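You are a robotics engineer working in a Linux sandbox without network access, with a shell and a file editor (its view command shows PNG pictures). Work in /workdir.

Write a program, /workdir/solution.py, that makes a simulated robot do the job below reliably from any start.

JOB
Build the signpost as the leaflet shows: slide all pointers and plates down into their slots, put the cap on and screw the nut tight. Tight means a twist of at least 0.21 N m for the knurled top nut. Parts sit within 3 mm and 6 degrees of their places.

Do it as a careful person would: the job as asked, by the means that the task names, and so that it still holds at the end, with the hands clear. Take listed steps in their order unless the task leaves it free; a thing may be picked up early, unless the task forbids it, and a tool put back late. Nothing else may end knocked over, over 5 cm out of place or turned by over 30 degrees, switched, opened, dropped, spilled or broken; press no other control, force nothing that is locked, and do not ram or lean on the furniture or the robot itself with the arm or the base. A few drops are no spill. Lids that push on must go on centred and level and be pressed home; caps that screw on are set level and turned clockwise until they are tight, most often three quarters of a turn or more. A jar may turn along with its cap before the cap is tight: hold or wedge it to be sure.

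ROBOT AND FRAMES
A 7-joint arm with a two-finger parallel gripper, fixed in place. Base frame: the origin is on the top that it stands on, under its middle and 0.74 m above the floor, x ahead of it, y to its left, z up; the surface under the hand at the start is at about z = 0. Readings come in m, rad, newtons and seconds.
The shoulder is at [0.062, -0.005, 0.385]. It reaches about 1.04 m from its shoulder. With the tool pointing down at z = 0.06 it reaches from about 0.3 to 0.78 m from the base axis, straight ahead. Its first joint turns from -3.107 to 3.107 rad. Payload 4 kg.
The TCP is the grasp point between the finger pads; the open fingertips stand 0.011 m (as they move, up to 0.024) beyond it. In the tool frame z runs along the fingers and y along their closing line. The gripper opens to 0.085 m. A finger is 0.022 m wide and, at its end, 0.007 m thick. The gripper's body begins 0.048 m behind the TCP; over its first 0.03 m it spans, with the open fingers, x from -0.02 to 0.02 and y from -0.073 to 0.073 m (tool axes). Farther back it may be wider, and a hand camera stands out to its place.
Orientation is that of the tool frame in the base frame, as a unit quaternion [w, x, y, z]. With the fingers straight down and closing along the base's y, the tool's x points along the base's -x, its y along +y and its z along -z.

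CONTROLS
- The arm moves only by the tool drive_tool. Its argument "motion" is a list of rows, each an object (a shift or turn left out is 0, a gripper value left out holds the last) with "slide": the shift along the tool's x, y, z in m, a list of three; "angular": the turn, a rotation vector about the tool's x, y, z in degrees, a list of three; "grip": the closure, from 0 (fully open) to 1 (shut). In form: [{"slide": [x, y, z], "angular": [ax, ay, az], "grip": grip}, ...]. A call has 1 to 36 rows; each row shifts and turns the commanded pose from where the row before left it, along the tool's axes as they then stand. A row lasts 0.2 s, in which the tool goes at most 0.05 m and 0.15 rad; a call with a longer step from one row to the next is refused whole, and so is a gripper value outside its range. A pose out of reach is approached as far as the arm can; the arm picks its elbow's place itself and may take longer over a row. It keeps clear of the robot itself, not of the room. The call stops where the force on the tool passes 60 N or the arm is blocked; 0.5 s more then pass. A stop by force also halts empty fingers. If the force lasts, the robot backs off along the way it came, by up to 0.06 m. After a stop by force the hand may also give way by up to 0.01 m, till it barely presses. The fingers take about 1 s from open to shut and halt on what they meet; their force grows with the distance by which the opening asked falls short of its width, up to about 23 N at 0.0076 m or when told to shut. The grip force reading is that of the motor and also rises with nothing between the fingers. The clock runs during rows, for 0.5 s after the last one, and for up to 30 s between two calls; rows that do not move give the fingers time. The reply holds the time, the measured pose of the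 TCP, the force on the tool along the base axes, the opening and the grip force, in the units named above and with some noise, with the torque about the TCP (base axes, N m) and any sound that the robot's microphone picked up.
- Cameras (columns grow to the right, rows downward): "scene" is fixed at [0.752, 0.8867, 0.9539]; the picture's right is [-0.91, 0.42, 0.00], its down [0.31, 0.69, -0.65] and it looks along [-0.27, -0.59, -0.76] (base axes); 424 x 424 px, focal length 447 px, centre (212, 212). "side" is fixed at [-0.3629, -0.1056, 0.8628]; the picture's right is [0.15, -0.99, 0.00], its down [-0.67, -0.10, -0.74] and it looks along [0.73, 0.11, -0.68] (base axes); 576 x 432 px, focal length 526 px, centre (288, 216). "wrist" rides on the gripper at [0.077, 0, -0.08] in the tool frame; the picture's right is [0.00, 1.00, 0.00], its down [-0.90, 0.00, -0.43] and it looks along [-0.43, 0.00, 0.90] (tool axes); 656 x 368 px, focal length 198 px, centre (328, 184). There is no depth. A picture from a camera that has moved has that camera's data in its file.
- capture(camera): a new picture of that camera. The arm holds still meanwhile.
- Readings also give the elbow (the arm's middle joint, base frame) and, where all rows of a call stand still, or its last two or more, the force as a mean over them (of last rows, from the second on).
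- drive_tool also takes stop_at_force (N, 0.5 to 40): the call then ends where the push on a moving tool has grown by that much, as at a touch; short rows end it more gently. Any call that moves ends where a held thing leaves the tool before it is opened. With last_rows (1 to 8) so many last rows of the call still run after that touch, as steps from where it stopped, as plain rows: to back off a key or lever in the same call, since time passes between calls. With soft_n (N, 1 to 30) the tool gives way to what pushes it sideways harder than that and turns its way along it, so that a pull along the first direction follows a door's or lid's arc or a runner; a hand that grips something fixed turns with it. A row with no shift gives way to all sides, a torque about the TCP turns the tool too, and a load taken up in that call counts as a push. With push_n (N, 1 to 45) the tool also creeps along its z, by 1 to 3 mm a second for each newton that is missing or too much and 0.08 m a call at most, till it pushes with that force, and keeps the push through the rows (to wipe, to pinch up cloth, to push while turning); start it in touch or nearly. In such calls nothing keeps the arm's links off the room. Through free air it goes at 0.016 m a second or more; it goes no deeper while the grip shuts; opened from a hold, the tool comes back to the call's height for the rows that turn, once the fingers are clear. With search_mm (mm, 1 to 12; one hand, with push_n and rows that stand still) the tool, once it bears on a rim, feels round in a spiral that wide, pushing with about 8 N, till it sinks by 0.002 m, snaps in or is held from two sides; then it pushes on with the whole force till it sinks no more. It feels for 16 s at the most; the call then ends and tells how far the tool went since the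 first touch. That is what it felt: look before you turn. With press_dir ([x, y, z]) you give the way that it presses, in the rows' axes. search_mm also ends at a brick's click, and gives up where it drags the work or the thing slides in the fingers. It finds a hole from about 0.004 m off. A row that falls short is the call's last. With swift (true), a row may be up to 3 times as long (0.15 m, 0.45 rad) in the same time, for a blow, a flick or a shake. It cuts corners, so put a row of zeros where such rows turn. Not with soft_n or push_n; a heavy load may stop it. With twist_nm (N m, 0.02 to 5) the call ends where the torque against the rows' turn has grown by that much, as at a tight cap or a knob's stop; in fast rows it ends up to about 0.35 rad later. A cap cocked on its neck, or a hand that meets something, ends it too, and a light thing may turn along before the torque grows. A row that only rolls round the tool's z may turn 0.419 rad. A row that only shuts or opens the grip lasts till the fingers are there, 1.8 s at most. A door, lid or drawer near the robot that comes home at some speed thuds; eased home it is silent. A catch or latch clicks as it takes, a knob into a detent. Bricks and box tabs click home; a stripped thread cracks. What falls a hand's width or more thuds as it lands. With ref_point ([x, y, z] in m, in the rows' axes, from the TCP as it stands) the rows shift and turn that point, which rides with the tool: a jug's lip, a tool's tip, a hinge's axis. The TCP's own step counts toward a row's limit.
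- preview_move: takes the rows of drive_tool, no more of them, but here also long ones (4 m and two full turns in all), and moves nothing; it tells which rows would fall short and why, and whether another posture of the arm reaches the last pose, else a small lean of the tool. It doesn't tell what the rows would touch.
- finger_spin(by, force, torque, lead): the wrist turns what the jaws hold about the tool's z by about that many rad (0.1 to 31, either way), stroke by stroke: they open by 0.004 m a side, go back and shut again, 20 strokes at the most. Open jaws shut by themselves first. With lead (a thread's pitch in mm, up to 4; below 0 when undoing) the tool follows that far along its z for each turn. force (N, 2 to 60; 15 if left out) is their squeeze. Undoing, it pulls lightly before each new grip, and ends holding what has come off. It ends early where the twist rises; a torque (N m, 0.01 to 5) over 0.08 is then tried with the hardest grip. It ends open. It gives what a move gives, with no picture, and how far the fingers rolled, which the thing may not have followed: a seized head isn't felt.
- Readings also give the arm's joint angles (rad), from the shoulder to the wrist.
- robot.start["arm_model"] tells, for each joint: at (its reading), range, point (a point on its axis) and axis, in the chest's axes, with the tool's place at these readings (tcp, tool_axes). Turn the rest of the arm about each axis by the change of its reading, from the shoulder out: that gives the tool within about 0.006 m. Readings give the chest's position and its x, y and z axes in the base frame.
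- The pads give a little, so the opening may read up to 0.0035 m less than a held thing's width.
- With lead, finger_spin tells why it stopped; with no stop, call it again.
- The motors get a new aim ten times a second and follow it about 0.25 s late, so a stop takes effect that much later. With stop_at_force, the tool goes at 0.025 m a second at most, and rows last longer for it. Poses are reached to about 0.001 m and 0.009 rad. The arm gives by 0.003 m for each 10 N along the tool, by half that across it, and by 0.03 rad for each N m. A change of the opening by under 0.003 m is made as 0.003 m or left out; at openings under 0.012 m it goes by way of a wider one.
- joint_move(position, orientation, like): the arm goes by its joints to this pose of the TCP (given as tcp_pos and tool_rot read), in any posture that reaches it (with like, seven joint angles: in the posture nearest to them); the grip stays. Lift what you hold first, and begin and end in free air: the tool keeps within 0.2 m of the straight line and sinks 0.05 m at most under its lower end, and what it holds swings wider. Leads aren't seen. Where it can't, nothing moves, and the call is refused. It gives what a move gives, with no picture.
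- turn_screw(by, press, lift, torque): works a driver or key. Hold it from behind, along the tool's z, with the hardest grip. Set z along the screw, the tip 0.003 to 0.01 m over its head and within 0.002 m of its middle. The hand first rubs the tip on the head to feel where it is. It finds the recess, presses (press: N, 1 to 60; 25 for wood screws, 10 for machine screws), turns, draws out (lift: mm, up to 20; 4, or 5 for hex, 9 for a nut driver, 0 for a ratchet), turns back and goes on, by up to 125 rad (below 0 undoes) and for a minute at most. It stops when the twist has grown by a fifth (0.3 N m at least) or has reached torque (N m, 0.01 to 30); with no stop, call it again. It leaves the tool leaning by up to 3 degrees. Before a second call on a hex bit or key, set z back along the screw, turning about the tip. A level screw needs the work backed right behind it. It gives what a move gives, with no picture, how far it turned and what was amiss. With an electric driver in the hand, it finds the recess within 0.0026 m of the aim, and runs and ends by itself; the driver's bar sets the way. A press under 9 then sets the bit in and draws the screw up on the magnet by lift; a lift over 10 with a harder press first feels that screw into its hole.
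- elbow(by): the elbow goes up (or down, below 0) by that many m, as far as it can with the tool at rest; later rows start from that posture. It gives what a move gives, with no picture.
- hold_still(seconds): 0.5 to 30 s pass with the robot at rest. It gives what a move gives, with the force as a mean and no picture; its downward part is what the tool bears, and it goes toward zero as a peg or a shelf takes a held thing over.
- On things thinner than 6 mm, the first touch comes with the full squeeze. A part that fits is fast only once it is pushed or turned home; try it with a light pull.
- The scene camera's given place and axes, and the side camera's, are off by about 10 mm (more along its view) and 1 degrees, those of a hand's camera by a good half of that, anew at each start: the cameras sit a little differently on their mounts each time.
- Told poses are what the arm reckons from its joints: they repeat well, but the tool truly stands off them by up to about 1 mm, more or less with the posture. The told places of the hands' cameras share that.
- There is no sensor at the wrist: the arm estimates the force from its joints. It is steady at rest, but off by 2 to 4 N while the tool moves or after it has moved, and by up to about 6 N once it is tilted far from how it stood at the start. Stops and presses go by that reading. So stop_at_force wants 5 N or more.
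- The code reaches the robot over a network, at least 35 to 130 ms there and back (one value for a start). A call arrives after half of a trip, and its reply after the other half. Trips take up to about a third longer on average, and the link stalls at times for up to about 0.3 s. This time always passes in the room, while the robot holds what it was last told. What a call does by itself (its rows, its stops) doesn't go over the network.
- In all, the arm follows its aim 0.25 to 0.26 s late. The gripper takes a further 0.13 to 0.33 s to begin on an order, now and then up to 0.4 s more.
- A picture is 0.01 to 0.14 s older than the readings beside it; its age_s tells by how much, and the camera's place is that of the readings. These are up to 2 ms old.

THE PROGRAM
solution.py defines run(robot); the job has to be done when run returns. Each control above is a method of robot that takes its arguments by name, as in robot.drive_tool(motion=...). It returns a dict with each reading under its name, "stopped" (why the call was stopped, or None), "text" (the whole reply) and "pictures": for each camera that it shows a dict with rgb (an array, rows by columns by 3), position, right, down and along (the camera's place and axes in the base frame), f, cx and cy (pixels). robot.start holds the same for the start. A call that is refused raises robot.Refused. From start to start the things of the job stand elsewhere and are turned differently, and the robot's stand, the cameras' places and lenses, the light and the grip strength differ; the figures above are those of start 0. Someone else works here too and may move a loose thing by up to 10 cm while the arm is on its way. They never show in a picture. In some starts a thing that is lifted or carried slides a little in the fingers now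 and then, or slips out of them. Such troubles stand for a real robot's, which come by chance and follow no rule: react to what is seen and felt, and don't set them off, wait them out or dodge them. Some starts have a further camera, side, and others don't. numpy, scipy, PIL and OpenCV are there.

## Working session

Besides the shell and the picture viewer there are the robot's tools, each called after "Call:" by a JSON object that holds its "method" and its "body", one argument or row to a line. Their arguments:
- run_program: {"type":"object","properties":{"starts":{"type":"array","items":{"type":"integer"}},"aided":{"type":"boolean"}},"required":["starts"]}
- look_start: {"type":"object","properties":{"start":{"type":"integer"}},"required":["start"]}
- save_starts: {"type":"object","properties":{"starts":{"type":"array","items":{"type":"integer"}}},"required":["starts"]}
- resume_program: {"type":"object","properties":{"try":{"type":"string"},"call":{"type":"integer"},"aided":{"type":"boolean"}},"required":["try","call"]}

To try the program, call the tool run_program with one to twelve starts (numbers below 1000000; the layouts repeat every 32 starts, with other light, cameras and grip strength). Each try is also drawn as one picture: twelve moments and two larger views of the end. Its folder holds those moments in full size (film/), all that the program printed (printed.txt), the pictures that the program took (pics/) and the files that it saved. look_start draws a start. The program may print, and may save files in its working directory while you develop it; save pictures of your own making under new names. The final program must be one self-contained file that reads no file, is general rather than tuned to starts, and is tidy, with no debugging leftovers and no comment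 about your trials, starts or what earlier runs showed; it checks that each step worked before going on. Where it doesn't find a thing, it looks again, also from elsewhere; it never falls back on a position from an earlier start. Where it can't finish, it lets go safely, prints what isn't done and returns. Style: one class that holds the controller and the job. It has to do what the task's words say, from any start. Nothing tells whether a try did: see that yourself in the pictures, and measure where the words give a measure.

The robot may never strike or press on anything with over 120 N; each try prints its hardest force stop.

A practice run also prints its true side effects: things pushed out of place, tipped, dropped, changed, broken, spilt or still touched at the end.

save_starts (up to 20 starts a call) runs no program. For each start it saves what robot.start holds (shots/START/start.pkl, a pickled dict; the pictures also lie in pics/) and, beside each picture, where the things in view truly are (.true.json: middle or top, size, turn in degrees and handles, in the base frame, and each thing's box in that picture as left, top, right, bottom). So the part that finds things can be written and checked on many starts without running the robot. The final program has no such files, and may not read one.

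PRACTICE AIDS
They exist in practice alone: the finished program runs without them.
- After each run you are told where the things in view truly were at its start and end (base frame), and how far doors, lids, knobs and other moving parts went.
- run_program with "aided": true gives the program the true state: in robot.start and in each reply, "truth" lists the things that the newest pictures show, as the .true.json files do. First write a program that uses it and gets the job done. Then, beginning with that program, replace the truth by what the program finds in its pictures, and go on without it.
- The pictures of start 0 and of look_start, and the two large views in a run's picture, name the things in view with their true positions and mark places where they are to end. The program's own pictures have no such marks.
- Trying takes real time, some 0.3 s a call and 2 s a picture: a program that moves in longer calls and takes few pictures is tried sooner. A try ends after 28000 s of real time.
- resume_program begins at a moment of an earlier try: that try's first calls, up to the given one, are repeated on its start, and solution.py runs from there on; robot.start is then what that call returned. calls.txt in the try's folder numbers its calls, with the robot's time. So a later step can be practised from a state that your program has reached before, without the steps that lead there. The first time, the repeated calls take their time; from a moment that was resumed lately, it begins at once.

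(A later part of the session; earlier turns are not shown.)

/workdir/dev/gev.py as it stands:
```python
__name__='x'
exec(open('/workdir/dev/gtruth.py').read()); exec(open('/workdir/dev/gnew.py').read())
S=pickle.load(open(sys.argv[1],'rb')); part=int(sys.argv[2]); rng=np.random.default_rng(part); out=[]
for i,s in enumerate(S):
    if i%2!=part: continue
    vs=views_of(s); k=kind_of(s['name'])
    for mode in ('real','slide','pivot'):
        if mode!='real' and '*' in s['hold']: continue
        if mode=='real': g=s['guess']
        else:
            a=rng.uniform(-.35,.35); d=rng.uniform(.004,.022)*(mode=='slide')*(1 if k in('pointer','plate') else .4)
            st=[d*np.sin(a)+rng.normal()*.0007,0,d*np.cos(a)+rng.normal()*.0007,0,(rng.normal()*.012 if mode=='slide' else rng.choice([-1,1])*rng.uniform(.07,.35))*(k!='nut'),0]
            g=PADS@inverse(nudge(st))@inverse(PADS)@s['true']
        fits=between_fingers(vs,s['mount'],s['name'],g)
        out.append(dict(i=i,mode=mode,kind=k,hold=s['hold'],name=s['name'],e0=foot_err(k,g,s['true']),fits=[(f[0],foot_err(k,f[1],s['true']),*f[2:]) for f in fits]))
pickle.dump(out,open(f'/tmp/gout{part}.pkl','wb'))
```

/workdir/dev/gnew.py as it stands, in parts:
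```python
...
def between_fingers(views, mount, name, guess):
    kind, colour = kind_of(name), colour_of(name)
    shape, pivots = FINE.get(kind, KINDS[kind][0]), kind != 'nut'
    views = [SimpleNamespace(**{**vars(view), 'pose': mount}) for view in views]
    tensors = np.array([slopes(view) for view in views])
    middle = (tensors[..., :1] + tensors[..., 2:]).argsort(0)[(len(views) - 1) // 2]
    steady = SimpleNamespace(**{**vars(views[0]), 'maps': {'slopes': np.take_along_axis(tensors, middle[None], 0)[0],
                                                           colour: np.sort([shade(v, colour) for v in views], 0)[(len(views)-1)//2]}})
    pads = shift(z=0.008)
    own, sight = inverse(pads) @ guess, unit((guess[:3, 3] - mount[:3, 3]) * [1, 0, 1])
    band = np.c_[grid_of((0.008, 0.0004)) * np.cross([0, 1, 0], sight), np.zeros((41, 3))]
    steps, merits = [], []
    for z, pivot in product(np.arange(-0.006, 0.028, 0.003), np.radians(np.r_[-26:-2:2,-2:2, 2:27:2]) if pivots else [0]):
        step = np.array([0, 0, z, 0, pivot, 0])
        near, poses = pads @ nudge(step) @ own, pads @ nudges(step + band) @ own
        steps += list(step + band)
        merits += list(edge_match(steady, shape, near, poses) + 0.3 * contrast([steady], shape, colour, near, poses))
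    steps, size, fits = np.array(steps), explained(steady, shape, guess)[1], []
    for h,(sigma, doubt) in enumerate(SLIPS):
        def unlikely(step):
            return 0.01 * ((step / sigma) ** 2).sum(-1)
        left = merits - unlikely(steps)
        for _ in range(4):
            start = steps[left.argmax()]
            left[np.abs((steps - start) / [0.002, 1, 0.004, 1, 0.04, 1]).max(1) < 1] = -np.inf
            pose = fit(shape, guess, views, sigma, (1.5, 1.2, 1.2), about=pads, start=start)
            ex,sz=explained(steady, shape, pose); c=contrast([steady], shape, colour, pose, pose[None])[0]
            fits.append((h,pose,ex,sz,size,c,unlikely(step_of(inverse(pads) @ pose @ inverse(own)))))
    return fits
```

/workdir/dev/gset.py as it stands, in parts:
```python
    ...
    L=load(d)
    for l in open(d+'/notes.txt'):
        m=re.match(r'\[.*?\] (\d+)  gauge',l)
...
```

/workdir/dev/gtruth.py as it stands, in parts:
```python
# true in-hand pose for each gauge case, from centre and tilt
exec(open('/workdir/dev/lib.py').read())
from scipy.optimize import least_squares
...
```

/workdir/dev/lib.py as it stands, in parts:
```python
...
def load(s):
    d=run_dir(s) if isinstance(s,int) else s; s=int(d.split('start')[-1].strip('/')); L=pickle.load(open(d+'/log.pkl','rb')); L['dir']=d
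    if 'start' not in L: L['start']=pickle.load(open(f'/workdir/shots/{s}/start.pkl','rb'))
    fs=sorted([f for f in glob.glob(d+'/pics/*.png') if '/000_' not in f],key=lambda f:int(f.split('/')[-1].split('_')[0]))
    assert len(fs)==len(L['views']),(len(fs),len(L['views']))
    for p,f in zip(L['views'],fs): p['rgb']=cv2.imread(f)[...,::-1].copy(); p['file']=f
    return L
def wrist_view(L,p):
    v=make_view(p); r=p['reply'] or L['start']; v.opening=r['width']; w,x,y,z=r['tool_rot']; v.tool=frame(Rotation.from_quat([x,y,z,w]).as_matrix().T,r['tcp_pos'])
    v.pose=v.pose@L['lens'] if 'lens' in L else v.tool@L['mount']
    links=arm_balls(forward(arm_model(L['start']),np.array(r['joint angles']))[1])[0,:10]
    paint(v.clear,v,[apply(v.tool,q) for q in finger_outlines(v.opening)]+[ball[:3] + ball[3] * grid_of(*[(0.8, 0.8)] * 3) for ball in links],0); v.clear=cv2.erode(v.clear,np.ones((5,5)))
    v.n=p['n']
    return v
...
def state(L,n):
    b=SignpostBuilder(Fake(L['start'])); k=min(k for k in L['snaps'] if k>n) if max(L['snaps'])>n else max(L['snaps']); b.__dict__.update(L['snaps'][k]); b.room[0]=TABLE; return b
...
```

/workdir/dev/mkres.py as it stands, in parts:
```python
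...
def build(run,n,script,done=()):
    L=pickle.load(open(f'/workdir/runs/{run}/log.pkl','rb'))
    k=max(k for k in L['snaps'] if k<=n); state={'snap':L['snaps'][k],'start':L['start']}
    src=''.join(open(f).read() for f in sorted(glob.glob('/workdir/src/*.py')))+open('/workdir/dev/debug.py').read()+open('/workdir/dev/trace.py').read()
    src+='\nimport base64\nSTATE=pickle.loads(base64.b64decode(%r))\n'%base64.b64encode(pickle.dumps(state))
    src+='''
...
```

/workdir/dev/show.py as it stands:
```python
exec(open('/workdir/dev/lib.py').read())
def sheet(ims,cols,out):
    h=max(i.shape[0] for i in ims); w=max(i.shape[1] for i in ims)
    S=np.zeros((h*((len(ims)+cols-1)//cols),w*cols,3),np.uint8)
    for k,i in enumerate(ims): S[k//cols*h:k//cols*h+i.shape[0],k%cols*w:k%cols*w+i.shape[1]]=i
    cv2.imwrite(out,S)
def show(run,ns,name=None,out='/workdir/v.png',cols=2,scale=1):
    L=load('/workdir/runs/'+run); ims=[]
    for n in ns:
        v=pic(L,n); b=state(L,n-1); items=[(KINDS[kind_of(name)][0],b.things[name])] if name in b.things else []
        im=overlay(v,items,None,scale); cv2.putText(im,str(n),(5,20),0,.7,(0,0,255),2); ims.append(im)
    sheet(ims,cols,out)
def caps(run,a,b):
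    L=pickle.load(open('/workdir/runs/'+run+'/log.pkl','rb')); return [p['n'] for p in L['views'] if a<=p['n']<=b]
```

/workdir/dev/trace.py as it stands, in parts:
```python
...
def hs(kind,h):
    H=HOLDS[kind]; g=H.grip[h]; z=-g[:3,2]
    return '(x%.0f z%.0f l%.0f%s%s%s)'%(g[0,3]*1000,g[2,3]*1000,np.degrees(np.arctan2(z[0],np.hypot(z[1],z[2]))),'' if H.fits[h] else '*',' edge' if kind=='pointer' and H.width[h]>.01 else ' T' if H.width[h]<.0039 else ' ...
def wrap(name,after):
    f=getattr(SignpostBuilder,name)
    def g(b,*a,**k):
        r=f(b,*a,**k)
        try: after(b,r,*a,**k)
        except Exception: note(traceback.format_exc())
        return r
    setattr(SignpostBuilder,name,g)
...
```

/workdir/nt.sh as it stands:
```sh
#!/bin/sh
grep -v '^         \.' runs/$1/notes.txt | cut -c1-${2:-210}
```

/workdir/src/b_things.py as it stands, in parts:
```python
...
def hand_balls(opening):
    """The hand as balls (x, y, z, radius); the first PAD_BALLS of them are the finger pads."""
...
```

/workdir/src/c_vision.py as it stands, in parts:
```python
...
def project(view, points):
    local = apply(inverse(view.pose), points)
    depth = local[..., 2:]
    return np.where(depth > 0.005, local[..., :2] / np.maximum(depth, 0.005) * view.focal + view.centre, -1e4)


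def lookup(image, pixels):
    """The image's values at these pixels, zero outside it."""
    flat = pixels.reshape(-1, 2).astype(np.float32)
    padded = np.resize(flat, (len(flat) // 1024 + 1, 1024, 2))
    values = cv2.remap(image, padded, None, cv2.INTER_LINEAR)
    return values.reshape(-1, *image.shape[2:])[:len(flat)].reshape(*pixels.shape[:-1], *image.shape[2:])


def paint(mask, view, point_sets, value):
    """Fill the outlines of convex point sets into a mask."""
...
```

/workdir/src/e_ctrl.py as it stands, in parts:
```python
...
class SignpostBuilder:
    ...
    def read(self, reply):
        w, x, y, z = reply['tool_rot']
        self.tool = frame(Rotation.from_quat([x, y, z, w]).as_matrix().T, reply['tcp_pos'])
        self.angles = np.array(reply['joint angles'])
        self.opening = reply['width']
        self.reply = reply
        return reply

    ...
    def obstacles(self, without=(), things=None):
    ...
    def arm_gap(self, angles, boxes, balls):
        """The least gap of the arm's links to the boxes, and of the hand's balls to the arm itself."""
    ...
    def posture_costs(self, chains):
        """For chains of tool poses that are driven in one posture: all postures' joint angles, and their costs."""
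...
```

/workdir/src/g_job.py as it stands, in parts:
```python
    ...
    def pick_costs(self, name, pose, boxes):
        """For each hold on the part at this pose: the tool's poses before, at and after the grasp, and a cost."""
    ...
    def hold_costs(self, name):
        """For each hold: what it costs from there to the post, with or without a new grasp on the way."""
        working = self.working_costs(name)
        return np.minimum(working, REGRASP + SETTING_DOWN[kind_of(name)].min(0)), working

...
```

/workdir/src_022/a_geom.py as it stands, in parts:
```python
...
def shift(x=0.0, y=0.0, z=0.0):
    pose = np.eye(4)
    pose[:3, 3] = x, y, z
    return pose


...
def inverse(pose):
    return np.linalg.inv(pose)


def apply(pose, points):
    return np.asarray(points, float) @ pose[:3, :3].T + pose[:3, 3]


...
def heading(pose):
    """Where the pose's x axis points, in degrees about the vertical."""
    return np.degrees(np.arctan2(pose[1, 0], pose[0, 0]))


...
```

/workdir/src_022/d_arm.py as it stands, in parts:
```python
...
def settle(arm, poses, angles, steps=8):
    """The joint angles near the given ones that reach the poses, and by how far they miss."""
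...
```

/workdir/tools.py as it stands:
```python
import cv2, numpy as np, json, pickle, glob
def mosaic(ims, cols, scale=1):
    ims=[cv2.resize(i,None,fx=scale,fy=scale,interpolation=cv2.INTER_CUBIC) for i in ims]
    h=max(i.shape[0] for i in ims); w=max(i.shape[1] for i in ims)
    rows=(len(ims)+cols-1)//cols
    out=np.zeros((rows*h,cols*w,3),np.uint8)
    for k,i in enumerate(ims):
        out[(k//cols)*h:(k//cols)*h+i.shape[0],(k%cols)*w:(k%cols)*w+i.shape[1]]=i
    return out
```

```bash
cd /workdir && export OMP_NUM_THREADS=1 OPENBLAS_NUM_THREADS=1 && sed -i 's/ + 0.3 \* contrast(\[steady\], shape, colour, near, poses))/)/; s/c=contrast(\[steady\], shape, colour, pose, pose\[None\])\[0\]/c=iou(pose)/' dev/gnew.py && python - <<'EOF'
s=open('/workdir/dev/gnew.py').read()
s=s.replace("    pads = shift(z=0.008)\n","""    pads = shift(z=0.008)
    def iou(pose):
        mask = paint(np.zeros(steady.clear.shape, np.uint8), steady, [apply(pose, c) for c in shape.corners], 1)
        ring = cv2.dilate(mask, np.ones((9, 9))) - mask
        like = steady.maps[colour]
        return (like * mask).sum() / ((mask * steady.clear).sum() + (like * ring).sum() + 1)
""")
open('/workdir/dev/gnew.py','w').write(s)
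EOF
time (python dev/gev.py /tmp/g.pkl 0 & python dev/gev.py /tmp/g.pkl 1; wait); sed -i 's/itertools.product(.*):/itertools.product([(0,.02,.04),(0,.04,.08),(0,.08,.12)],(0,.3,.6),(0,2)):/' dev/gsc.py;  python dev/gsc.py '(0,.04,.08),.3,0' real,slide
```

```text
(0, 0.02, 0.04) 0 0 pivot.pl 4/31 pivot.po 8/103 real.pl 7/31 real.po 4/103 real*.po 6/32 slide.pl 2/31 slide.po 4/103 | 2
(0, 0.02, 0.04) 0 2 pivot.pl 4/31 pivot.po 11/103 real.pl 7/31 real.po 4/103 real*.po 5/32 slide.pl 2/31 slide.po 6/103 | 2
(0, 0.02, 0.04) 0.3 0 pivot.pl 5/31 pivot.po 8/103 real.pl 7/31 real.po 4/103 real*.po 7/32 slide.pl 2/31 slide.po 4/103 | 4
(0, 0.02, 0.04) 0.3 2 pivot.pl 5/31 pivot.po 11/103 real.pl 7/31 real.po 5/103 real*.po 6/32 slide.pl 2/31 slide.po 7/103 | 5
(0, 0.02, 0.04) 0.6 0 pivot.pl 7/31 pivot.po 8/103 real.pl 7/31 real.po 5/103 real*.po 5/32 slide.pl 2/31 slide.po 3/103 | 4
(0, 0.02, 0.04) 0.6 2 pivot.pl 7/31 pivot.po 10/103 real.pl 7/31 real.po 5/103 real*.po 6/32 slide.pl 2/31 slide.po 7/103 | 4
(0, 0.04, 0.08) 0 0 pivot.pl 4/31 pivot.po 9/103 real.pl 7/31 real.po 2/103 real*.po 4/32 slide.pl 1/31 slide.po 3/103 | 1
(0, 0.04, 0.08) 0 2 pivot.pl 5/31 pivot.po 12/103 real.pl 7/31 real.po 2/103 real*.po 5/32 slide.pl 1/31 slide.po 4/103 | 1
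(0, 0.04, 0.08) 0.3 0 pivot.pl 5/31 pivot.po 9/103 real.pl 7/31 real.po 2/103 real*.po 6/32 slide.pl 1/31 slide.po 3/103 | 1
(0, 0.04, 0.08) 0.3 2 pivot.pl 7/31 pivot.po 12/103 real.pl 7/31 real.po 2/103 real*.po 5/32 slide.pl 1/31 slide.po 5/103 | 2
(0, 0.04, 0.08) 0.6 0 pivot.pl 7/31 pivot.po 9/103 real.pl 7/31 real.po 2/103 real*.po 7/32 slide.pl 1/31 slide.po 3/103 | 2
(0, 0.04, 0.08) 0.6 2 pivot.pl 7/31 pivot.po 12/103 real.pl 7/31 real.po 2/103 real*.po 7/32 slide.pl 1/31 slide.po 5/103 | 3
(0, 0.08, 0.12) 0 0 pivot.pl 4/31 pivot.po 9/103 real.pl 7/31 real.po 4/103 real*.po 5/32 slide.pl 1/31 slide.po 6/103 | 1
(0, 0.08, 0.12) 0 2 pivot.pl 5/31 pivot.po 13/103 real.pl 7/31 real.po 4/103 real*.po 5/32 slide.pl 1/31 slide.po 5/103 | 1
(0, 0.08, 0.12) 0.3 0 pivot.pl 5/31 pivot.po 9/103 real.pl 7/31 real.po 4/103 real*.po 5/32 slide.pl 1/31 slide.po 4/103 | 1
(0, 0.08, 0.12) 0.3 2 pivot.pl 7/31 pivot.po 13/103 real.pl 7/31 real.po 3/103 real*.po 5/32 slide.pl 1/31 slide.po 6/103 | 2
(0, 0.08, 0.12) 0.6 0 pivot.pl 7/31 pivot.po 9/103 real.pl 7/31 real.po 3/103 real*.po 5/32 slide.pl 1/31 slide.po 4/103 | 2
(0, 0.08, 0.12) 0.6 2 pivot.pl 7/31 pivot.po 12/103 real.pl 7/31 real.po 2/103 real*.po 5/32 slide.pl 1/31 slide.po 6/103 | 2
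6 real blue  (x2 z0 l0* T) e0 [ 0.  -4.8  0. ] | H0 [ 0.  -4.3  0. ] m0.12 c0.47 u0.00 | H1 [ 0.  -1.5  0. ] m0.11 c0.54 u0.00
52 slide green (x32 z19 l10) e0 [ 5.2 13.6 -0.5] | H1 [ 0.7 -4.1 -0.4] m0.93 c0.84 u0.02 | H1 [ 0.4 -2.   0.2] m0.84 c0.83 u0.02
78 slide yello (x32 z25 l10) e0 [ 1.3  3.7 -0.2] | H1 [ 0.9 -4.4  0.4] m0.64 c0.86 u0.01 | H0 [ 0.8  2.2 -1.5] m0.56 c0.86 u0.05
96 real blue  (x90 z25 l-10* tip) e0 [ 1.4 -1.8 -0.3] | H0 [ 1.6 -2.1 -0.4] m0.85 c0.87 u0.00 | H2 [1.2 1.  0.1] m0.90 c0.82 u0.00
108 real house (x15 z26 l30) e0 [ 16.    1.5 -12. ] | H1 [ 17.6  -0.8 -12.1] m0.58 c0.62 u0.00 | H2 [11.  -1.7 -7.5] m0.45 c0.69 u0.00
110 real house (x15 z26 l30) e0 [ 21.1  -1.1 -15.1] | H0 [ 21.2  -1.2 -14.5] m0.56 c0.60 u0.01 | H2 [ 16.1  -2.4 -10.8] m0.40 c0.65 u0.00
112 real house (x15 z26 l30) e0 [ 44.8   2.6 -35.7] | H2 [ 50.3  17.8 -38.8] m0.39 c0.56 u0.02 | H0 [ 44.3   2.2 -35.8] m0.05 c0.56 u0.01
128 real red p (x115 z0 l-0* edge) e0 [-3.9 -0.  -0.1] | H0 [-3.6 -0.3 -0. ] m0.94 c0.58 u0.01 | H1 [-0.  -0.3 -0.1] m0.95 c0.58 u0.02
140 real brown (x42 z19 l40) e0 [ 13.5  -9.9 -23.2] | H2 [ 1.8 -5.3 -3.4] m0.68 c0.36 u0.04 | H2 [ 1.8 -5.3 -3.4] m0.68 c0.36 u0.04
172 slide blue  (x55 z19 l40) e0 [13.8 11.9  0.4] | H1 [ 0.  -4.5 -0.1] m0.81 c0.68 u0.02 | H2 [-1.6 -2.7  2.4] m0.74 c0.69 u0.03
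174 slide snowf (x15 z26 l30) e0 [14.3 12.6  1. ] | H1 [ 0.2 -5.   0.5] m0.60 c0.15 u0.03 | H2 [ 0.2 -1.1  0.2] m0.60 c0.14 u0.04
176 real snowf (x15 z26 l30) e0 [ 3.9 12.4 -2.9] | H0 [ 2.8 12.4 -2. ] m0.49 c0.01 u0.01 | H2 [-0.   4.1 -0.1] m0.55 c0.00 u0.01
41 real yello (x90 z19 l10*) e0 [-1.  -0.2 -0. ] | H1 [-1.3 -6.6  0.2] m0.51 c0.95 u0.01 | H1 [ 0.2  0.8 -0. ] m0.44 c0.87 u0.01
97 real green (x95 z0 l15* edge) e0 [6. 0. 0.] | H0 [ 6.1 -0.   0. ] m0.89 c0.89 u0.01 | H1 [4.4 0.  0. ] m0.67 c0.87 u0.01
109 real house (x15 z26 l30) e0 [ 18.1   1.  -12.7] | H0 [ 18.4   1.2 -12.6] m0.59 c0.60 u0.00 | H2 [12.2 -2.6 -8.1] m0.44 c0.67 u0.00
111 real house (x15 z26 l30) e0 [ 22.3  -1.  -15.3] | H0 [ 22.7  -1.  -15.3] m0.49 c0.58 u0.00 | H2 [ 17.7  -2.3 -11.7] m0.40 c0.65 u0.00
139 real brown (x42 z19 l40) e0 [ 5.4 -0.2 -5.6] | H0 [ 5.4 -0.1 -5.6] m0.53 c0.17 u0.00 | H2 [ 4.8  0.7 -5.1] m0.54 c0.18 u0.00
171 real blue  (x95 z0 l-0* edge) e0 [-1.3  0.3  0. ] | H0 [-1.5 -0.  -0.1] m0.85 c0.90 u0.01 | H2 [-1.1  0.2 -0. ] m0.79 c0.90 u0.00
175 real snowf (x15 z26 l30) e0 [ 5.4 13.5 -6. ] | H0 [ 5.7 13.5 -5.9] m0.41 c0.00 u0.00 | H2 [ 3.8 12.6 -3.1] m0.42 c0.00 u0.00
real	1m37.548s
user	3m11.259s
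sys	0m0.676s
```

```bash
cd /workdir && grep -H -B2 -A3 'is not in the hand' runs/02[0-3]_start*/notes.txt | grep -v '         \.' | sed 's/runs\///; s/\/notes.txt//; s/_start/:/; s/|.\{4\}\]/]/' | cut -c1-170 | head -120
```

```text
022:19-[ 237] 89  parked
022:19-[ 261] 96 locate green pointer d[ 0 -2 -1] yaw-0 tilt0/0 0.75 0.199
022:19:[ 278] 104 SETBACK the green pointer is not in the hand @ attempt build fetch pick check_grip
022:19-[ 310] 114 locate green pointer d[-1 -3 -2] yaw0 tilt79/78 0.74 -0.164
022:19-[ 310] 114 SETBACK no hold on the green pointer is in reach @ attempt build fetch pick
022:19-[ 331] 119 locate green pointer d[ 0 -2 -1] yaw0 tilt78/78 0.76 -0.177
--
023:12-[ 854] 476 height post cap -1 d[0 0 0] yaw-0 tilt0/0
023:12-[ 864] 481 locate knurled top nut d[ 0  0 -1] yaw0 tilt0/0 0.84 
023:12:[ 878] 489 SETBACK the knurled top nut is not in the hand @ attempt build fetch pick check_grip
023:12-[ 902] 500 locate knurled top nut d[ 0  0 -1] yaw0 tilt0/0 0.79 
023:12-[ 912] 507  picked (x0 z26 l-0) last [0.77, 1, 0.75]
023:12-[ 917] 512  gauge (x0 z26 l-0) w 0.03 [-0.3  0.   0.1 -0.  -0.2 -0. ] d[0 1 0] yaw-0 tilt0/0 m 0.69
--
023:19-[ 477] 215 SETBACK the arm stopped: the held thing left the tool; the commanded pose is now the measured one @ attempt build fetch park go_to_best travel swing
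023:19-[ 494] 221 locate brown pointer d[-4 -1 -1] yaw-2 tilt85/86 0.57 0.58/0.82
023:19:[ 512] 231 SETBACK the brown pointer is not in the hand @ attempt build fetch pick check_grip
023:19-[ 535] 239 locate brown pointer d[0 0 2] yaw-0 tilt87/86 0.54 0.55/0.79
023:19-[ 561] 249  picked (x2 z0 l0* T) last [0.6, 1, 0.67]
023:19-[ 570] call 250 joint_move STOPPED the held thing left the tool; the commanded pose is now the measured one
```

```bash
cd /workdir && for d in runs/02[1-3]_start*; do grep -v '^         \.' $d/notes.txt | grep -B2 -A2 'SETBACK.*held thing left' | grep -E 'picked|SETBACK|locate|survey|gauge' | sed "s/^/${d#runs/} /; s/_start/:/; s/|.\{4\}\]/]/; s/the arm stopped: the held thing left the tool; the commanded pose is now the measured one @ attempt build/LEFT/; s/last .*//" | cut -c1-150; done
```

```text
022:6 [ 316] 136 locate snowflake plate d[ 0 -1  1] yaw0 tilt1/0 0.87 
022:6 [ 341] 146 SETBACK LEFT make_way park go_to_best travel
022:6 [ 404] 175 survey | brown 0.77 d[-1  9  7] yaw-180 tilt32/104
022:6 [ 412] 179 SETBACK the brown pointer was not found @ attempt build fetch locate
022:6 [ 442] 189 locate brown pointer d[ 1 -1  0] yaw0 tilt104/104 0.48 0.31
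022:6 [ 473] 201 SETBACK LEFT fetch park go_to_best travel
022:6 [ 542] 230 SETBACK the brown pointer was not found @ attempt build fetch locate
023:19 [ 248] 102  picked (x-3 z19 l-60* edge) 
023:19 [ 260] 106 SETBACK LEFT fetch park go_to_best travel swing
023:19 [ 279] 114 locate green pointer d[ 0 -1 -1] yaw0 tilt89/90 0.8 0.57/0.76
023:19 [ 293] 122  picked (x95 z0 l15* edge) 
023:19 [ 473] 214  picked (x2 z0 l0* T) 
023:19 [ 477] 215 SETBACK LEFT fetch park go_to_best travel swing
023:19 [ 494] 221 locate brown pointer d[-4 -1 -1] yaw-2 tilt85/86 0.57 0.58/0.82
023:19 [ 512] 231 SETBACK the brown pointer is not in the hand @ attempt build fetch pick check_grip
023:19 [ 561] 249  picked (x2 z0 l0* T) 
023:19 [ 570] 250 SETBACK LEFT fetch park go_to_best travel swing
023:19 [ 588] 256 locate brown pointer d[-3 -1 -1] yaw-2 tilt85/85 0.56 0.59/0.83
023:19 [ 818] 357  picked (x90 z19 l20) 
023:19 [ 822] 358 SETBACK LEFT fetch park go_to_best travel swing
023:19 [ 835] 363 locate red pointer d[0 1 1] yaw1 tilt1/0 0.76 0.79/0.56
023:19 [ 849] 371  picked (x90 z19 l10) 
023:19 [1005] 472 locate yellow pointer d[-1 -1  0] yaw-0 tilt0/0 0.87 0.75/0.51
023:19 [1027] 480 SETBACK the arm stopped: stopped in row 6: the held thing left the tool; the commanded pose is now the measured one @ attempt build 
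023:19 [1044] 485 locate yellow pointer d[-2 -1  0] yaw-1 tilt0/0 0.87 0.74/0.52
023:19 [1066] 493  picked (x42 z19 l-0) 
023:20 [ 290] 139 locate red pointer d[ 1 -1  0] yaw0 tilt7/7 0.79 0.73/0.52
023:20 [ 308] 148 SETBACK the arm stopped: stopped in row 6: the held thing left the tool; the commanded pose is now the measured one @ attempt build 
023:20 [ 325] 154 locate red pointer d[-3  2 -2] yaw-1 tilt81/72 0.66 0.78/0.51
023:20 [ 340] 162  picked (x2 z0 l-0* T) 
023:20 [ 344] 163 SETBACK LEFT fetch park go_to_best travel swing
023:20 [ 372] 173 locate red pointer d[0 0 1] yaw-0 tilt81/82 0.64 0.71/0.46
023:20 [ 388] 180 SETBACK the arm stopped: stopped in row 4: the held thing left the tool; the commanded pose is now the measured one @ attempt build 
023:20 [ 405] 186 locate red pointer d[-2  2  3] yaw-0 tilt83/81 0.67 0.47/0.71
023:20 [ 421] 193  picked (x115 z0 l-0* edge) 
023:20 [ 614] 304  picked (x42 z19 l10) 
023:20 [ 616] 305 SETBACK LEFT fit_in over_seat go_to_best travel swing
023:20 [ 634] 311 locate pink pointer d[0 0 0] yaw-0 tilt0/0 0.83 0.72/0.44
023:20 [ 654] 320  picked (x42 z19 l10) 
023:5 [ 455] 230 locate blue pointer d[ 2 -3 -2] yaw0 tilt98/98 0.78 0.69/0.55
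023:5 [ 470] 237 SETBACK the arm stopped: stopped in row 4: the held thing left the tool; the commanded pose is now the measured one @ attempt build f
023:5 [ 485] 243 locate blue pointer d[ 0 -1 -2] yaw0 tilt98/99 0.81 0.50/0.77
023:5 [ 502] 251  picked (x95 z0 l-0* edge) 
023:5 [ 996] 530  picked (x0 z26 l-0) 
023:5 [1000] 532 SETBACK LEFT fit_in over_seat go_to_best travel swing
023:5 [1020] 543 locate knurled top nut d[-1  0 -1] yaw0 tilt0/0 0.77 
023:5 [1033] 550  picked (x0 z26 l0) 
```

```bash
cd /workdir && ./nt.sh 023_start20 170 | tail -22; ls runs/023_start20; python - <<'EOF'
exec(open('/workdir/dev/show.py').read())
print(caps('023_start20',380,600))
EOF
```

```text
[ 688|1062] 344 height pink pointer 22 d[  0   0 -22] yaw-0 tilt0/1
[ 698|1073] 350 PRESSED pink pointer 0.022000000000000002
[ 704|1082] 354 height pink pointer -1 d[0 0 2] yaw-0 tilt0/1
[ 725|1110] 361 locate blue pointer d[ 0  1 -1] yaw-0 tilt0/0 0.67 0.66/0.46
[ 742|1129] 369  picked (x42 z19 l-0) last [0.82, 1, 0.78]
[ 755|1149] 376  gauge (x42 z19 l-0) w 0.004 [-1.8 -0.  -0.3 -0.   3.9  0. ] d[0 0 2] yaw-0 tilt4/5 m 0.81
[ 764|1162] 387   steps 7 sight [0.1 0.2] [-0.   0.3] [0.2 0.1]
[ 770|1169] 390  let go
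[ 776|1175] 393 height blue pointer -2 d[ 0 -1  2] yaw-0 tilt0/1
[ 790|1191] 399 locate yellow pointer d[0 1 0] yaw0 tilt90/90 0.83 0.69/0.47
[ 798|1198] 402 SETBACK the yellow pointer has been moved @ attempt build fetch pick
[ 805|1207] REFUSED joint_move it found no way there; nothing moved from [ 1.41  0.39  0.    2.28 -0.08  0.52 -0.65] to [ 1.45  0.08  0.07  1.53 -0.04  1.58 -0.69] [0.108
[ 805|1207] REFUSED joint_move it found no way there; nothing moved from [ 1.41  0.39  0.    2.28 -0.08  0.52 -0.65] to [ 1.45  0.08  0.07  1.53 -0.04  1.58 -0.69] [0.108
[ 821|1224] 411 locate yellow pointer d[ 0  0 -1] yaw0 tilt90/90 0.81 0.52/0.40
[ 821|1224] 411 SETBACK no hold on the yellow pointer is in reach @ attempt build fetch pick
[ 834|1238] 416 locate yellow pointer d[0 0 0] yaw-0 tilt90/90 0.81 0.51/0.40
[ 834|1238] 416 SETBACK no hold on the yellow pointer is in reach @ attempt build fetch pick
[ 846|1253] 421 locate yellow pointer d[0 0 0] yaw-0 tilt90/90 0.8 0.52/0.40
[ 846|1253] 421 SETBACK no hold on the yellow pointer is in reach @ attempt build fetch pick
[ 859|1268] 426 locate yellow pointer d[0 0 0] yaw-0 tilt90/90 0.81 0.52/0.41
[ 859|1268] 426 SETBACK no hold on the yellow pointer is in reach @ attempt build fetch pick
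[ 862|1270] end 5
calls.txt
film
film.png
log.pkl
notes.txt
pics
printed.txt
solution.py
[380, 382, 393, 397, 399, 402, 405, 407, 409, 411, 414, 416, 419, 421, 424, 426]
```

```bash
cd /workdir && python - <<'EOF'
exec(open('/workdir/dev/show.py').read())
show('023_start20',[397,399,402,409,411,416],'yellow pointer',cols=3)
L=load('/workdir/runs/023_start20')
for n in (399,411):
    b=state(L,n); P=b.things['yellow pointer']; print(P.round(3))
print(b.post.round(3))
EOF
```

```text
[[ 0.973 -0.124  0.193  0.019]
 [ 0.191 -0.025 -0.981  0.291]
 [ 0.127  0.992 -0.001  0.006]
 [ 0.     0.     0.     1.   ]]
[[ 0.99   0.022  0.14  -0.041]
 [ 0.139  0.008 -0.99   0.229]
 [-0.023  1.     0.005  0.007]
 [ 0.     0.     0.     1.   ]]
[[ 1.     0.004  0.     0.5  ]
 [-0.004  1.     0.     0.34 ]
 [ 0.     0.     1.     0.   ]
 [ 0.     0.     0.     1.   ]]
```

View /workdir/v.png

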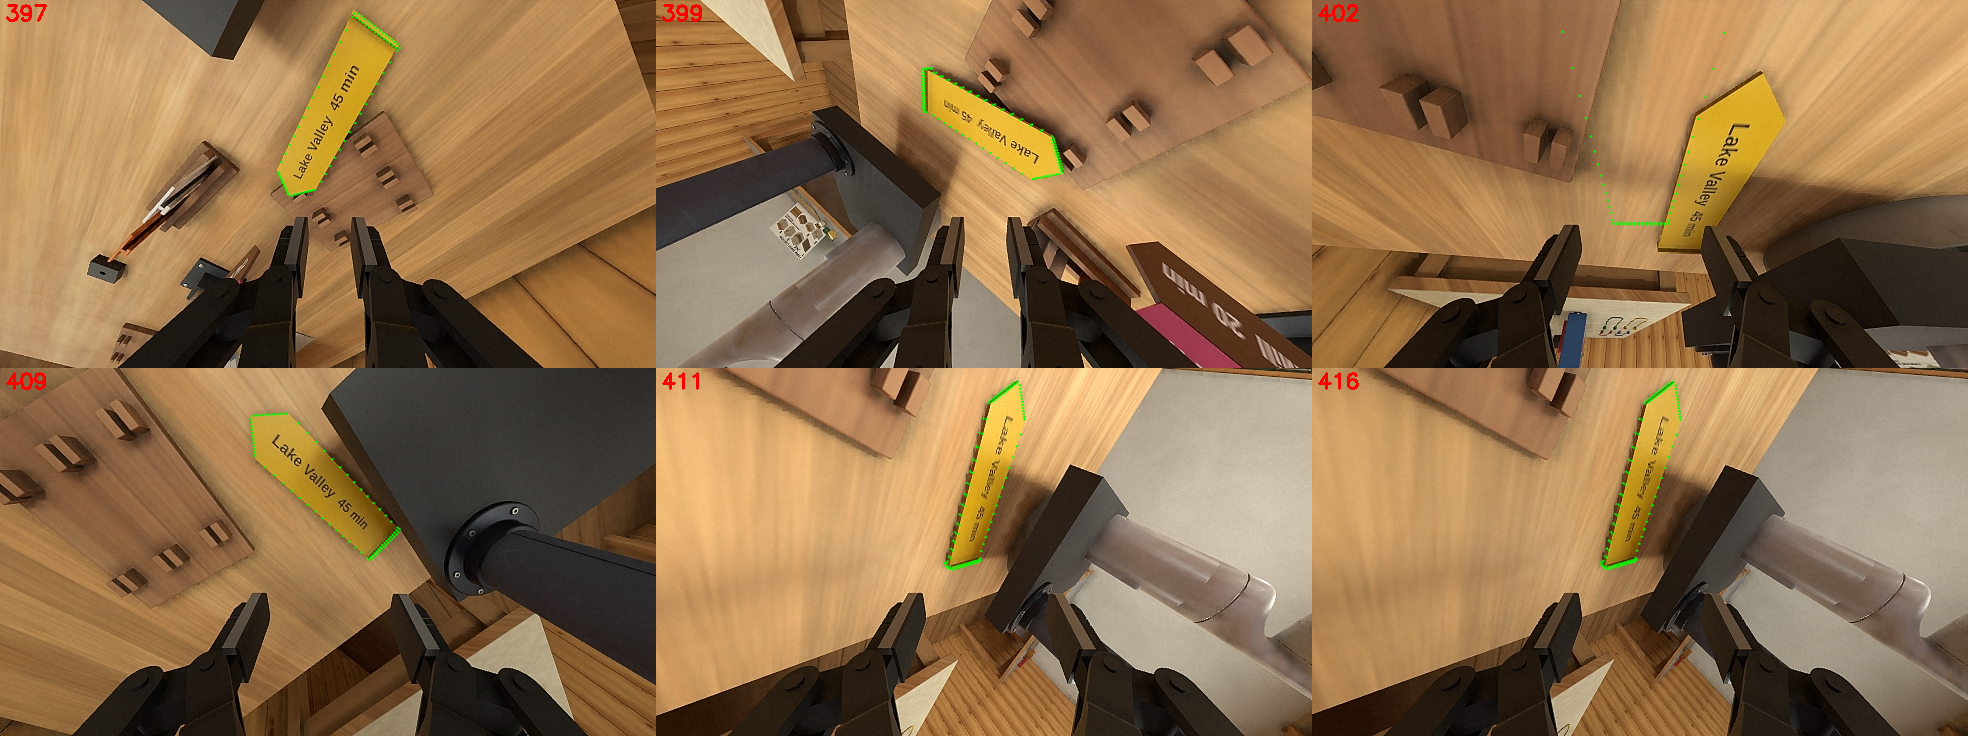

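```bash
cd /workdir && export OMP_NUM_THREADS=1 && python - <<'EOF'
exec(open('/workdir/dev/lib.py').read()); src=open('/workdir/dev/trace.py').read(); exec(src[src.index('def hs'):src.index('def wrap')])
L=load('/workdir/runs/023_start20'); b=state(L,411); n='yellow pointer'
print({k:(v[:3,3].round(3),round(heading(v))) for k,v in b.things.items() if k not in b.done})
chains,costs=b.pick_costs(n,b.things[n],b.obstacles([n]))
extra=b.hold_costs(n)[0]
for i in np.flatnonzero(np.isfinite(costs)):
    a,c=b.posture_costs(chains[i:i+1]); k=c[0].argmin()
    ex,miss=settle(b.arm,chains[i],a[0,k])
    print(hs('pointer',i),costs[i].round(2),extra[i].round(2),c[0].min().round(2),a[0,k,1].round(2),b.arm_gap(ex,b.obstacles(),hand_balls(.05)).round(3))
print(b.arm.limits.T)
EOF
```

```text
{'leaflet': (array([ 0.768,  0.56 , -0.   ]), 6), 'yellow pointer': (array([-0.041,  0.229,  0.007]), 8), 'snowflake plate': (array([0.364, 0.222, 0.049]), -98), 'house name plate': (array([0.275, 0.237, 0.052]), -98), 'plate stand': (array([0.319, 0.224, 0.   ]), -9), 'post cap': (array([0.583, 0.174, 0.004]), 4), 'knurled top nut': (array([ 0.491,  0.438, -0.   ]), 77), 'first rack': (array([0.866, 0.329, 0.   ]), -175), 'second rack': (array([0.174, 0.407, 0.   ]), 167)}
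[[-3.05433 -2.19911 -3.05433  0.03491 -3.05433 -2.04204 -3.05433]
 [ 3.05433  2.19911  3.05433  2.53073  3.05433  2.04204  3.05433]]
```

```bash
cd /workdir && export OMP_NUM_THREADS=1 && cat > /tmp/pl.py <<'EOF'
exec(open('/workdir/dev/show.py').read())
import re
ims=[]
for run in ['023_start1','023_start2','023_start3','023_start4','023_start9','023_start12','023_start13','023_start19']:
    L=load('/workdir/runs/'+run)
    for name in ('snowflake plate','house name plate'):
        n=[int(m.group(1)) for l in open(L['dir']+'/notes.txt') if (m:=re.match(r'\[.*?\] (\d+) locate '+name,l))][-1]
        b=state(L,n); P=b.things[name]
        for p in [p for p in L['views'] if p['n']<=n][-2:]:
            L['mount']=b.mount; v=wrist_view(L,p); side=1 if apply(inverse(P),v.pose[:3,3])[0]>0 else -1
            y,z=np.meshgrid(np.arange(-36,36,.6)*side,np.arange(46,-46,-.6))
            im=lookup(v.rgb,project(v,apply(P,np.dstack([np.full(y.shape,11 if side>0 else 8),y,z])/1000)))[...,::-1].clip(0,255).astype(np.uint8).copy()
            cv2.putText(im,str(side),(2,12),0,.4,(0,0,255),1); ims.append(im)
sheet(ims,12,'/workdir/v.png')
EOF
python /tmp/pl.py
```

```text
(no output)
```

View /workdir/v.png

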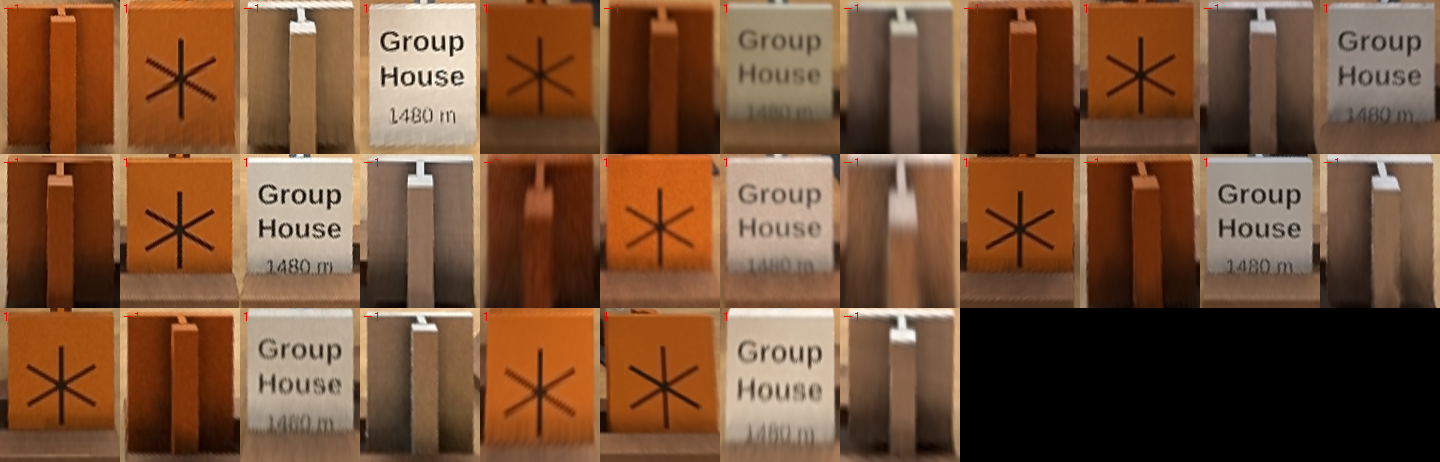

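```bash
cd /workdir && grep -H 'REFUSED' runs/02[23]_start*/notes.txt | sed 's/runs\///; s/\/notes.txt//; s/_start/:/; s/|.\{4\}\]/]/; s/REFUSED joint_move it found no way there; nothing moved from//' | cut -c1-170 | head -50; grep -B3 -A2 parked runs/02[123]_start*/notes.txt | grep -i -E 'plate|cap|nut' | cut -c1-150 | head -20
```

```text
022:23:[  40] REFUSED joint_move it found no way there; nothing moved
022:23:[ 657] REFUSED joint_move it found no way there; nothing moved
022:23:[ 660] REFUSED joint_move it found no way there; nothing moved
022:23:[ 662] REFUSED joint_move it found no way there; nothing moved
022:23:[ 665] REFUSED joint_move it found no way there; nothing moved
022:23:[ 667] REFUSED joint_move it found no way there; nothing moved
022:3:[ 174] REFUSED joint_move it found no way there; nothing moved
022:3:[ 174] REFUSED joint_move it found no way there; nothing moved
022:3:[ 174] REFUSED joint_move it found no way there; nothing moved
022:3:[ 176] REFUSED joint_move it found no way there; nothing moved
022:3:[ 176] REFUSED joint_move it found no way there; nothing moved
022:3:[ 176] REFUSED joint_move it found no way there; nothing moved
022:3:[ 179] REFUSED joint_move it found no way there; nothing moved
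022:3:[ 179] REFUSED joint_move it found no way there; nothing moved
022:3:[ 179] REFUSED joint_move it found no way there; nothing moved
022:3:[ 182] REFUSED joint_move it found no way there; nothing moved
022:3:[ 182] REFUSED joint_move it found no way there; nothing moved
022:3:[ 182] REFUSED joint_move it found no way there; nothing moved
022:3:[ 184] REFUSED joint_move it found no way there; nothing moved
022:3:[ 184] REFUSED joint_move it found no way there; nothing moved
022:3:[ 184] REFUSED joint_move it found no way there; nothing moved
022:4:[ 178] REFUSED joint_move it found no way there; nothing moved
022:4:[ 178] REFUSED joint_move it found no way there; nothing moved
022:4:[ 178] REFUSED joint_move it found no way there; nothing moved
022:4:[ 181] REFUSED joint_move it found no way there; nothing moved
022:4:[ 181] REFUSED joint_move it found no way there; nothing moved
022:4:[ 181] REFUSED joint_move it found no way there; nothing moved
022:4:[ 189] REFUSED joint_move it found no way there; nothing moved
022:4:[ 189] REFUSED joint_move it found no way there; nothing moved
022:4:[ 189] REFUSED joint_move it found no way there; nothing moved
022:4:[ 191] REFUSED joint_move it found no way there; nothing moved
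022:4:[ 191] REFUSED joint_move it found no way there; nothing moved
022:4:[ 191] REFUSED joint_move it found no way there; nothing moved
022:4:[ 194] REFUSED joint_move it found no way there; nothing moved
022:4:[ 194] REFUSED joint_move it found no way there; nothing moved
022:4:[ 194] REFUSED joint_move it found no way there; nothing moved
022:5:[  67] REFUSED joint_move it found no way there; nothing moved
022:5:[ 148] REFUSED joint_move it found no way there; nothing moved
022:5:[ 148] REFUSED joint_move it found no way there; nothing moved
022:5:[ 148] REFUSED joint_move it found no way there; nothing moved
022:5:[ 150] REFUSED joint_move it found no way there; nothing moved
022:5:[ 150] REFUSED joint_move it found no way there; nothing moved
022:5:[ 150] REFUSED joint_move it found no way there; nothing moved
022:5:[ 154] REFUSED joint_move it found no way there; nothing moved
022:5:[ 154] REFUSED joint_move it found no way there; nothing moved
022:5:[ 154] REFUSED joint_move it found no way there; nothing moved
022:5:[ 157] REFUSED joint_move it found no way there; nothing moved
022:5:[ 157] REFUSED joint_move it found no way there; nothing moved
022:5:[ 157] REFUSED joint_move it found no way there; nothing moved
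022:5:[ 160] REFUSED joint_move it found no way there; nothing moved
runs/021_start7/notes.txt-[ 516| 629] 276 locate snowflake plate d[-1  0  1] yaw0 tilt0/0
runs/021_start7/notes.txt-[ 625| 759] 337 locate house name plate d[-1 -1  1] yaw-0 tilt0/0
runs/021_start7/notes.txt-[ 777| 927] 436 locate knurled top nut d[-1  0 -1] yaw0 tilt0/0
runs/022_start19/notes.txt-[  93| 230] 32 locate knurled top nut d[ 0 -1  0] yaw0 tilt0/0 0.83 
runs/022_start26/notes.txt-[1120|1509] 592 locate knurled top nut d[ 1 -1  0] yaw-0 tilt0/0 0.87 
runs/023_start1/notes.txt-[ 207| 389] 87 in the way of brown pointer : house name plate
runs/023_start1/notes.txt-[ 220| 406] 92 locate house name plate d[ 1 -1 -1] yaw-0 tilt2/0 0.63 
runs/023_start5/notes.txt-[ 980|1431] 522 locate knurled top nut d[-1  0 -1] yaw0 tilt0/0 0.81 
runs/023_start9/notes.txt-[ 954|1403] 523 locate knurled top nut d[ 0 -1 -1] yaw-0 tilt0/0 0.82 
```

```bash
cd /workdir && grep -H 'REFUSED' runs/023_start*/notes.txt | sed 's/runs\///; s/\/notes.txt//; s/_start/:/; s/|.\{4\}\]/]/; s/REFUSED joint_move it found no way there; nothing moved from//' | cut -c1-150 | uniq | head -24; python - <<'EOF'
import pickle,glob,numpy as np
Q=[]
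for d in glob.glob('/workdir/runs/023_start*'):
    L=pickle.load(open(d+'/log.pkl','rb')); S=L['snaps']; ks=sorted(S)
    q=np.array([S[k]['angles'] for k in ks if 'angles' in S[k]]); h=np.array([S[k].get('held') is not None for k in ks if 'angles' in S[k]])
    print(d[-7:],'q6<0: %d of %d; held %d'%((q[:,5]<0).sum(),len(q),((q[:,5]<0)&h).sum()),'|q5|>2: %d held %d'%((abs(q[:,4])>2).sum(),((abs(q[:,4])>2)&h).sum()), 'both',((abs(q[:,4])>2)&(q[:,5]<0)).sum())
EOF
```

```text
023:1:[ 508]  [ 0.8   0.61 -0.    1.99 -0.25  1.02 -0.27] to [1.47 0.38 0.   2.29 0.38 0.66 0.65] [0.155 0.242 0.197]
023:1:[ 516]  [ 1.18  0.12 -0.07  1.37  0.01  1.88  0.41] to [ 1.2   0.08 -0.22  1.53  0.26  1.68  1.04] [0.182 0.285 0.497]
023:19:[ 342]  [ 1.36  0.54 -0.09  1.69  0.33  1.12  0.85] to [ 1.44  0.25 -0.15  2.17  0.59  0.63  1.62] [0.152 0.363 0.267]
023:19:[ 346]  [ 1.24  0.46 -0.17  1.54  0.38  1.09  1.44] to [ 1.44  0.25 -0.15  2.17  0.59  0.63  1.62] [0.152 0.363 0.267]
023:19:[ 358]  [ 1.    0.52 -0.72  2.22  1.17  0.71  1.05] to [ 0.42  0.06 -1.18  1.58  0.37  1.38  2.04] [0.161 0.367 0.505]
023:19:[ 639]  [ 1.43  0.49  0.98  2.24  2.54 -0.41  0.28] to [ 0.81  0.78  0.68  2.    1.46  0.53 -1.2 ] [ 0.621 -0.064  0.279]
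023:19:[ 639]  [ 1.43  0.49  0.98  2.24  2.54 -0.41  0.28] to [ 0.2   1.08  0.39  1.76  0.37  1.47 -2.68] [ 0.272 -0.174  0.22 ]
023:19:[ 639]  [ 1.43  0.49  0.98  2.24  2.54 -0.41  0.28] to [ 0.56  0.47  0.73  1.9   1.48  0.73 -0.85] [ 0.6   -0.245  0.475]
023:19:[ 695]  [ 1.53 -0.11  0.88  1.74  0.01  0.95  0.16] to [ 1.47  0.29  1.13  2.22 -1.06  0.51  1.25] [0.419 0.263 0.304]
023:19:[ 707]  [ 1.61 -0.13  0.9   1.41  0.05  1.28  0.1 ] to [ 1.47  0.29  1.13  2.22 -1.06  0.51  1.25] [0.419 0.263 0.304]
023:19:[ 718]  [ 1.6  -0.12  0.9   1.41  0.04  1.28  0.11] to [ 1.47  0.29  1.13  2.22 -1.06  0.51  1.25] [0.419 0.263 0.304]
023:19:[ 730]  [ 1.6  -0.12  0.9   1.41  0.04  1.28  0.11] to [ 1.47  0.29  1.13  2.22 -1.06  0.51  1.25] [0.419 0.263 0.304]
023:2:[  88]  [ 0.29  0.37 -1.06  2.36  1.96  0.45  1.18] to [ 0.54  0.54 -0.53  1.79  0.73  1.1   0.22] [0.409 0.258 0.267]
023:2:[ 691]  [ 1.42  0.5  -0.45  1.42  1.13  0.85  1.56] to [ 1.38  0.23 -0.11  1.12  0.55  1.72  1.75] [0.257 0.4   0.594]
023:2:[ 691]  [ 1.42  0.5  -0.45  1.42  1.13  0.85  1.56] to [ 1.39  0.4  -0.63  0.95  0.92  1.28  2.02] [0.117 0.64  0.669]
023:20:[ 805]  [ 1.41  0.39  0.    2.28 -0.08  0.52 -0.65] to [ 1.45  0.08  0.07  1.53 -0.04  1.58 -0.69] [0.108 0.33  0.485]
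023:3:[ 339]  [ 0.56  1.15 -0.04  1.46 -1.17  0.93 -0.68] to [ 1.09  0.29  0.    2.19 -2.36 -1.06  0.74] [0.344 0.137 0.303]
023:3:[ 345]  [ 0.72  0.3  -0.26  1.56 -1.29  0.49 -0.34] to [ 0.88  0.03 -0.52  1.62 -1.65 -0.26  0.51] [0.244 0.592 0.753]
023:3:[ 355]  [ 0.9   0.2  -0.04  0.84 -1.2   0.2  -0.48] to [ 0.98  0.11 -0.    1.14 -1.86 -0.81  0.5 ] [0.552 0.354 0.908]
023:3:[ 355]  [ 0.9   0.2  -0.04  0.84 -1.2   0.2  -0.48] to [ 1.01  0.02 -0.06  1.43 -2.45 -1.83  1.43] [0.356 0.142 0.603]
023:3:[ 358]  [ 1.06  0.31  0.34  0.43 -0.8   0.44 -1.13] to [ 0.92  0.22  0.16  0.73 -1.19 -0.23 -0.5 ] [0.5   0.37  1.181]
023:3:[ 358]  [ 1.06  0.31  0.34  0.43 -0.8   0.44 -1.13] to [ 0.78  0.12 -0.02  1.02 -1.59 -0.89  0.12] [0.592 0.201 1.011]
023:3:[ 358]  [ 1.06  0.31  0.34  0.43 -0.8   0.44 -1.13] to [ 1.05  0.17  0.15  1.09 -1.64 -0.58  0.05] [0.567 0.392 0.968]
023:3:[ 358]  [ 1.06  0.31  0.34  0.43 -0.8   0.44 -1.13] to [ 1.04  0.03 -0.04  1.75 -2.48 -1.59  1.22] [0.352 0.14  0.503]
start20 q6<0: 0 of 319; held 0 |q5|>2: 0 held 0 both 0
_start9 q6<0: 0 of 454; held 0 |q5|>2: 8 held 2 both 0
_start1 q6<0: 0 of 370; held 0 |q5|>2: 0 held 0 both 0
_start2 q6<0: 0 of 368; held 0 |q5|>2: 0 held 0 both 0
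_start3 q6<0: 0 of 513; held 0 |q5|>2: 8 held 5 both 0
start19 q6<0: 2 of 482; held 1 |q5|>2: 11 held 5 both 2
_start5 q6<0: 2 of 461; held 1 |q5|>2: 6 held 2 both 0
start12 q6<0: 0 of 427; held 0 |q5|>2: 5 held 2 both 0
start13 q6<0: 2 of 372; held 1 |q5|>2: 0 held 0 both 0
_start4 q6<0: 0 of 358; held 0 |q5|>2: 0 held 0 both 0
```

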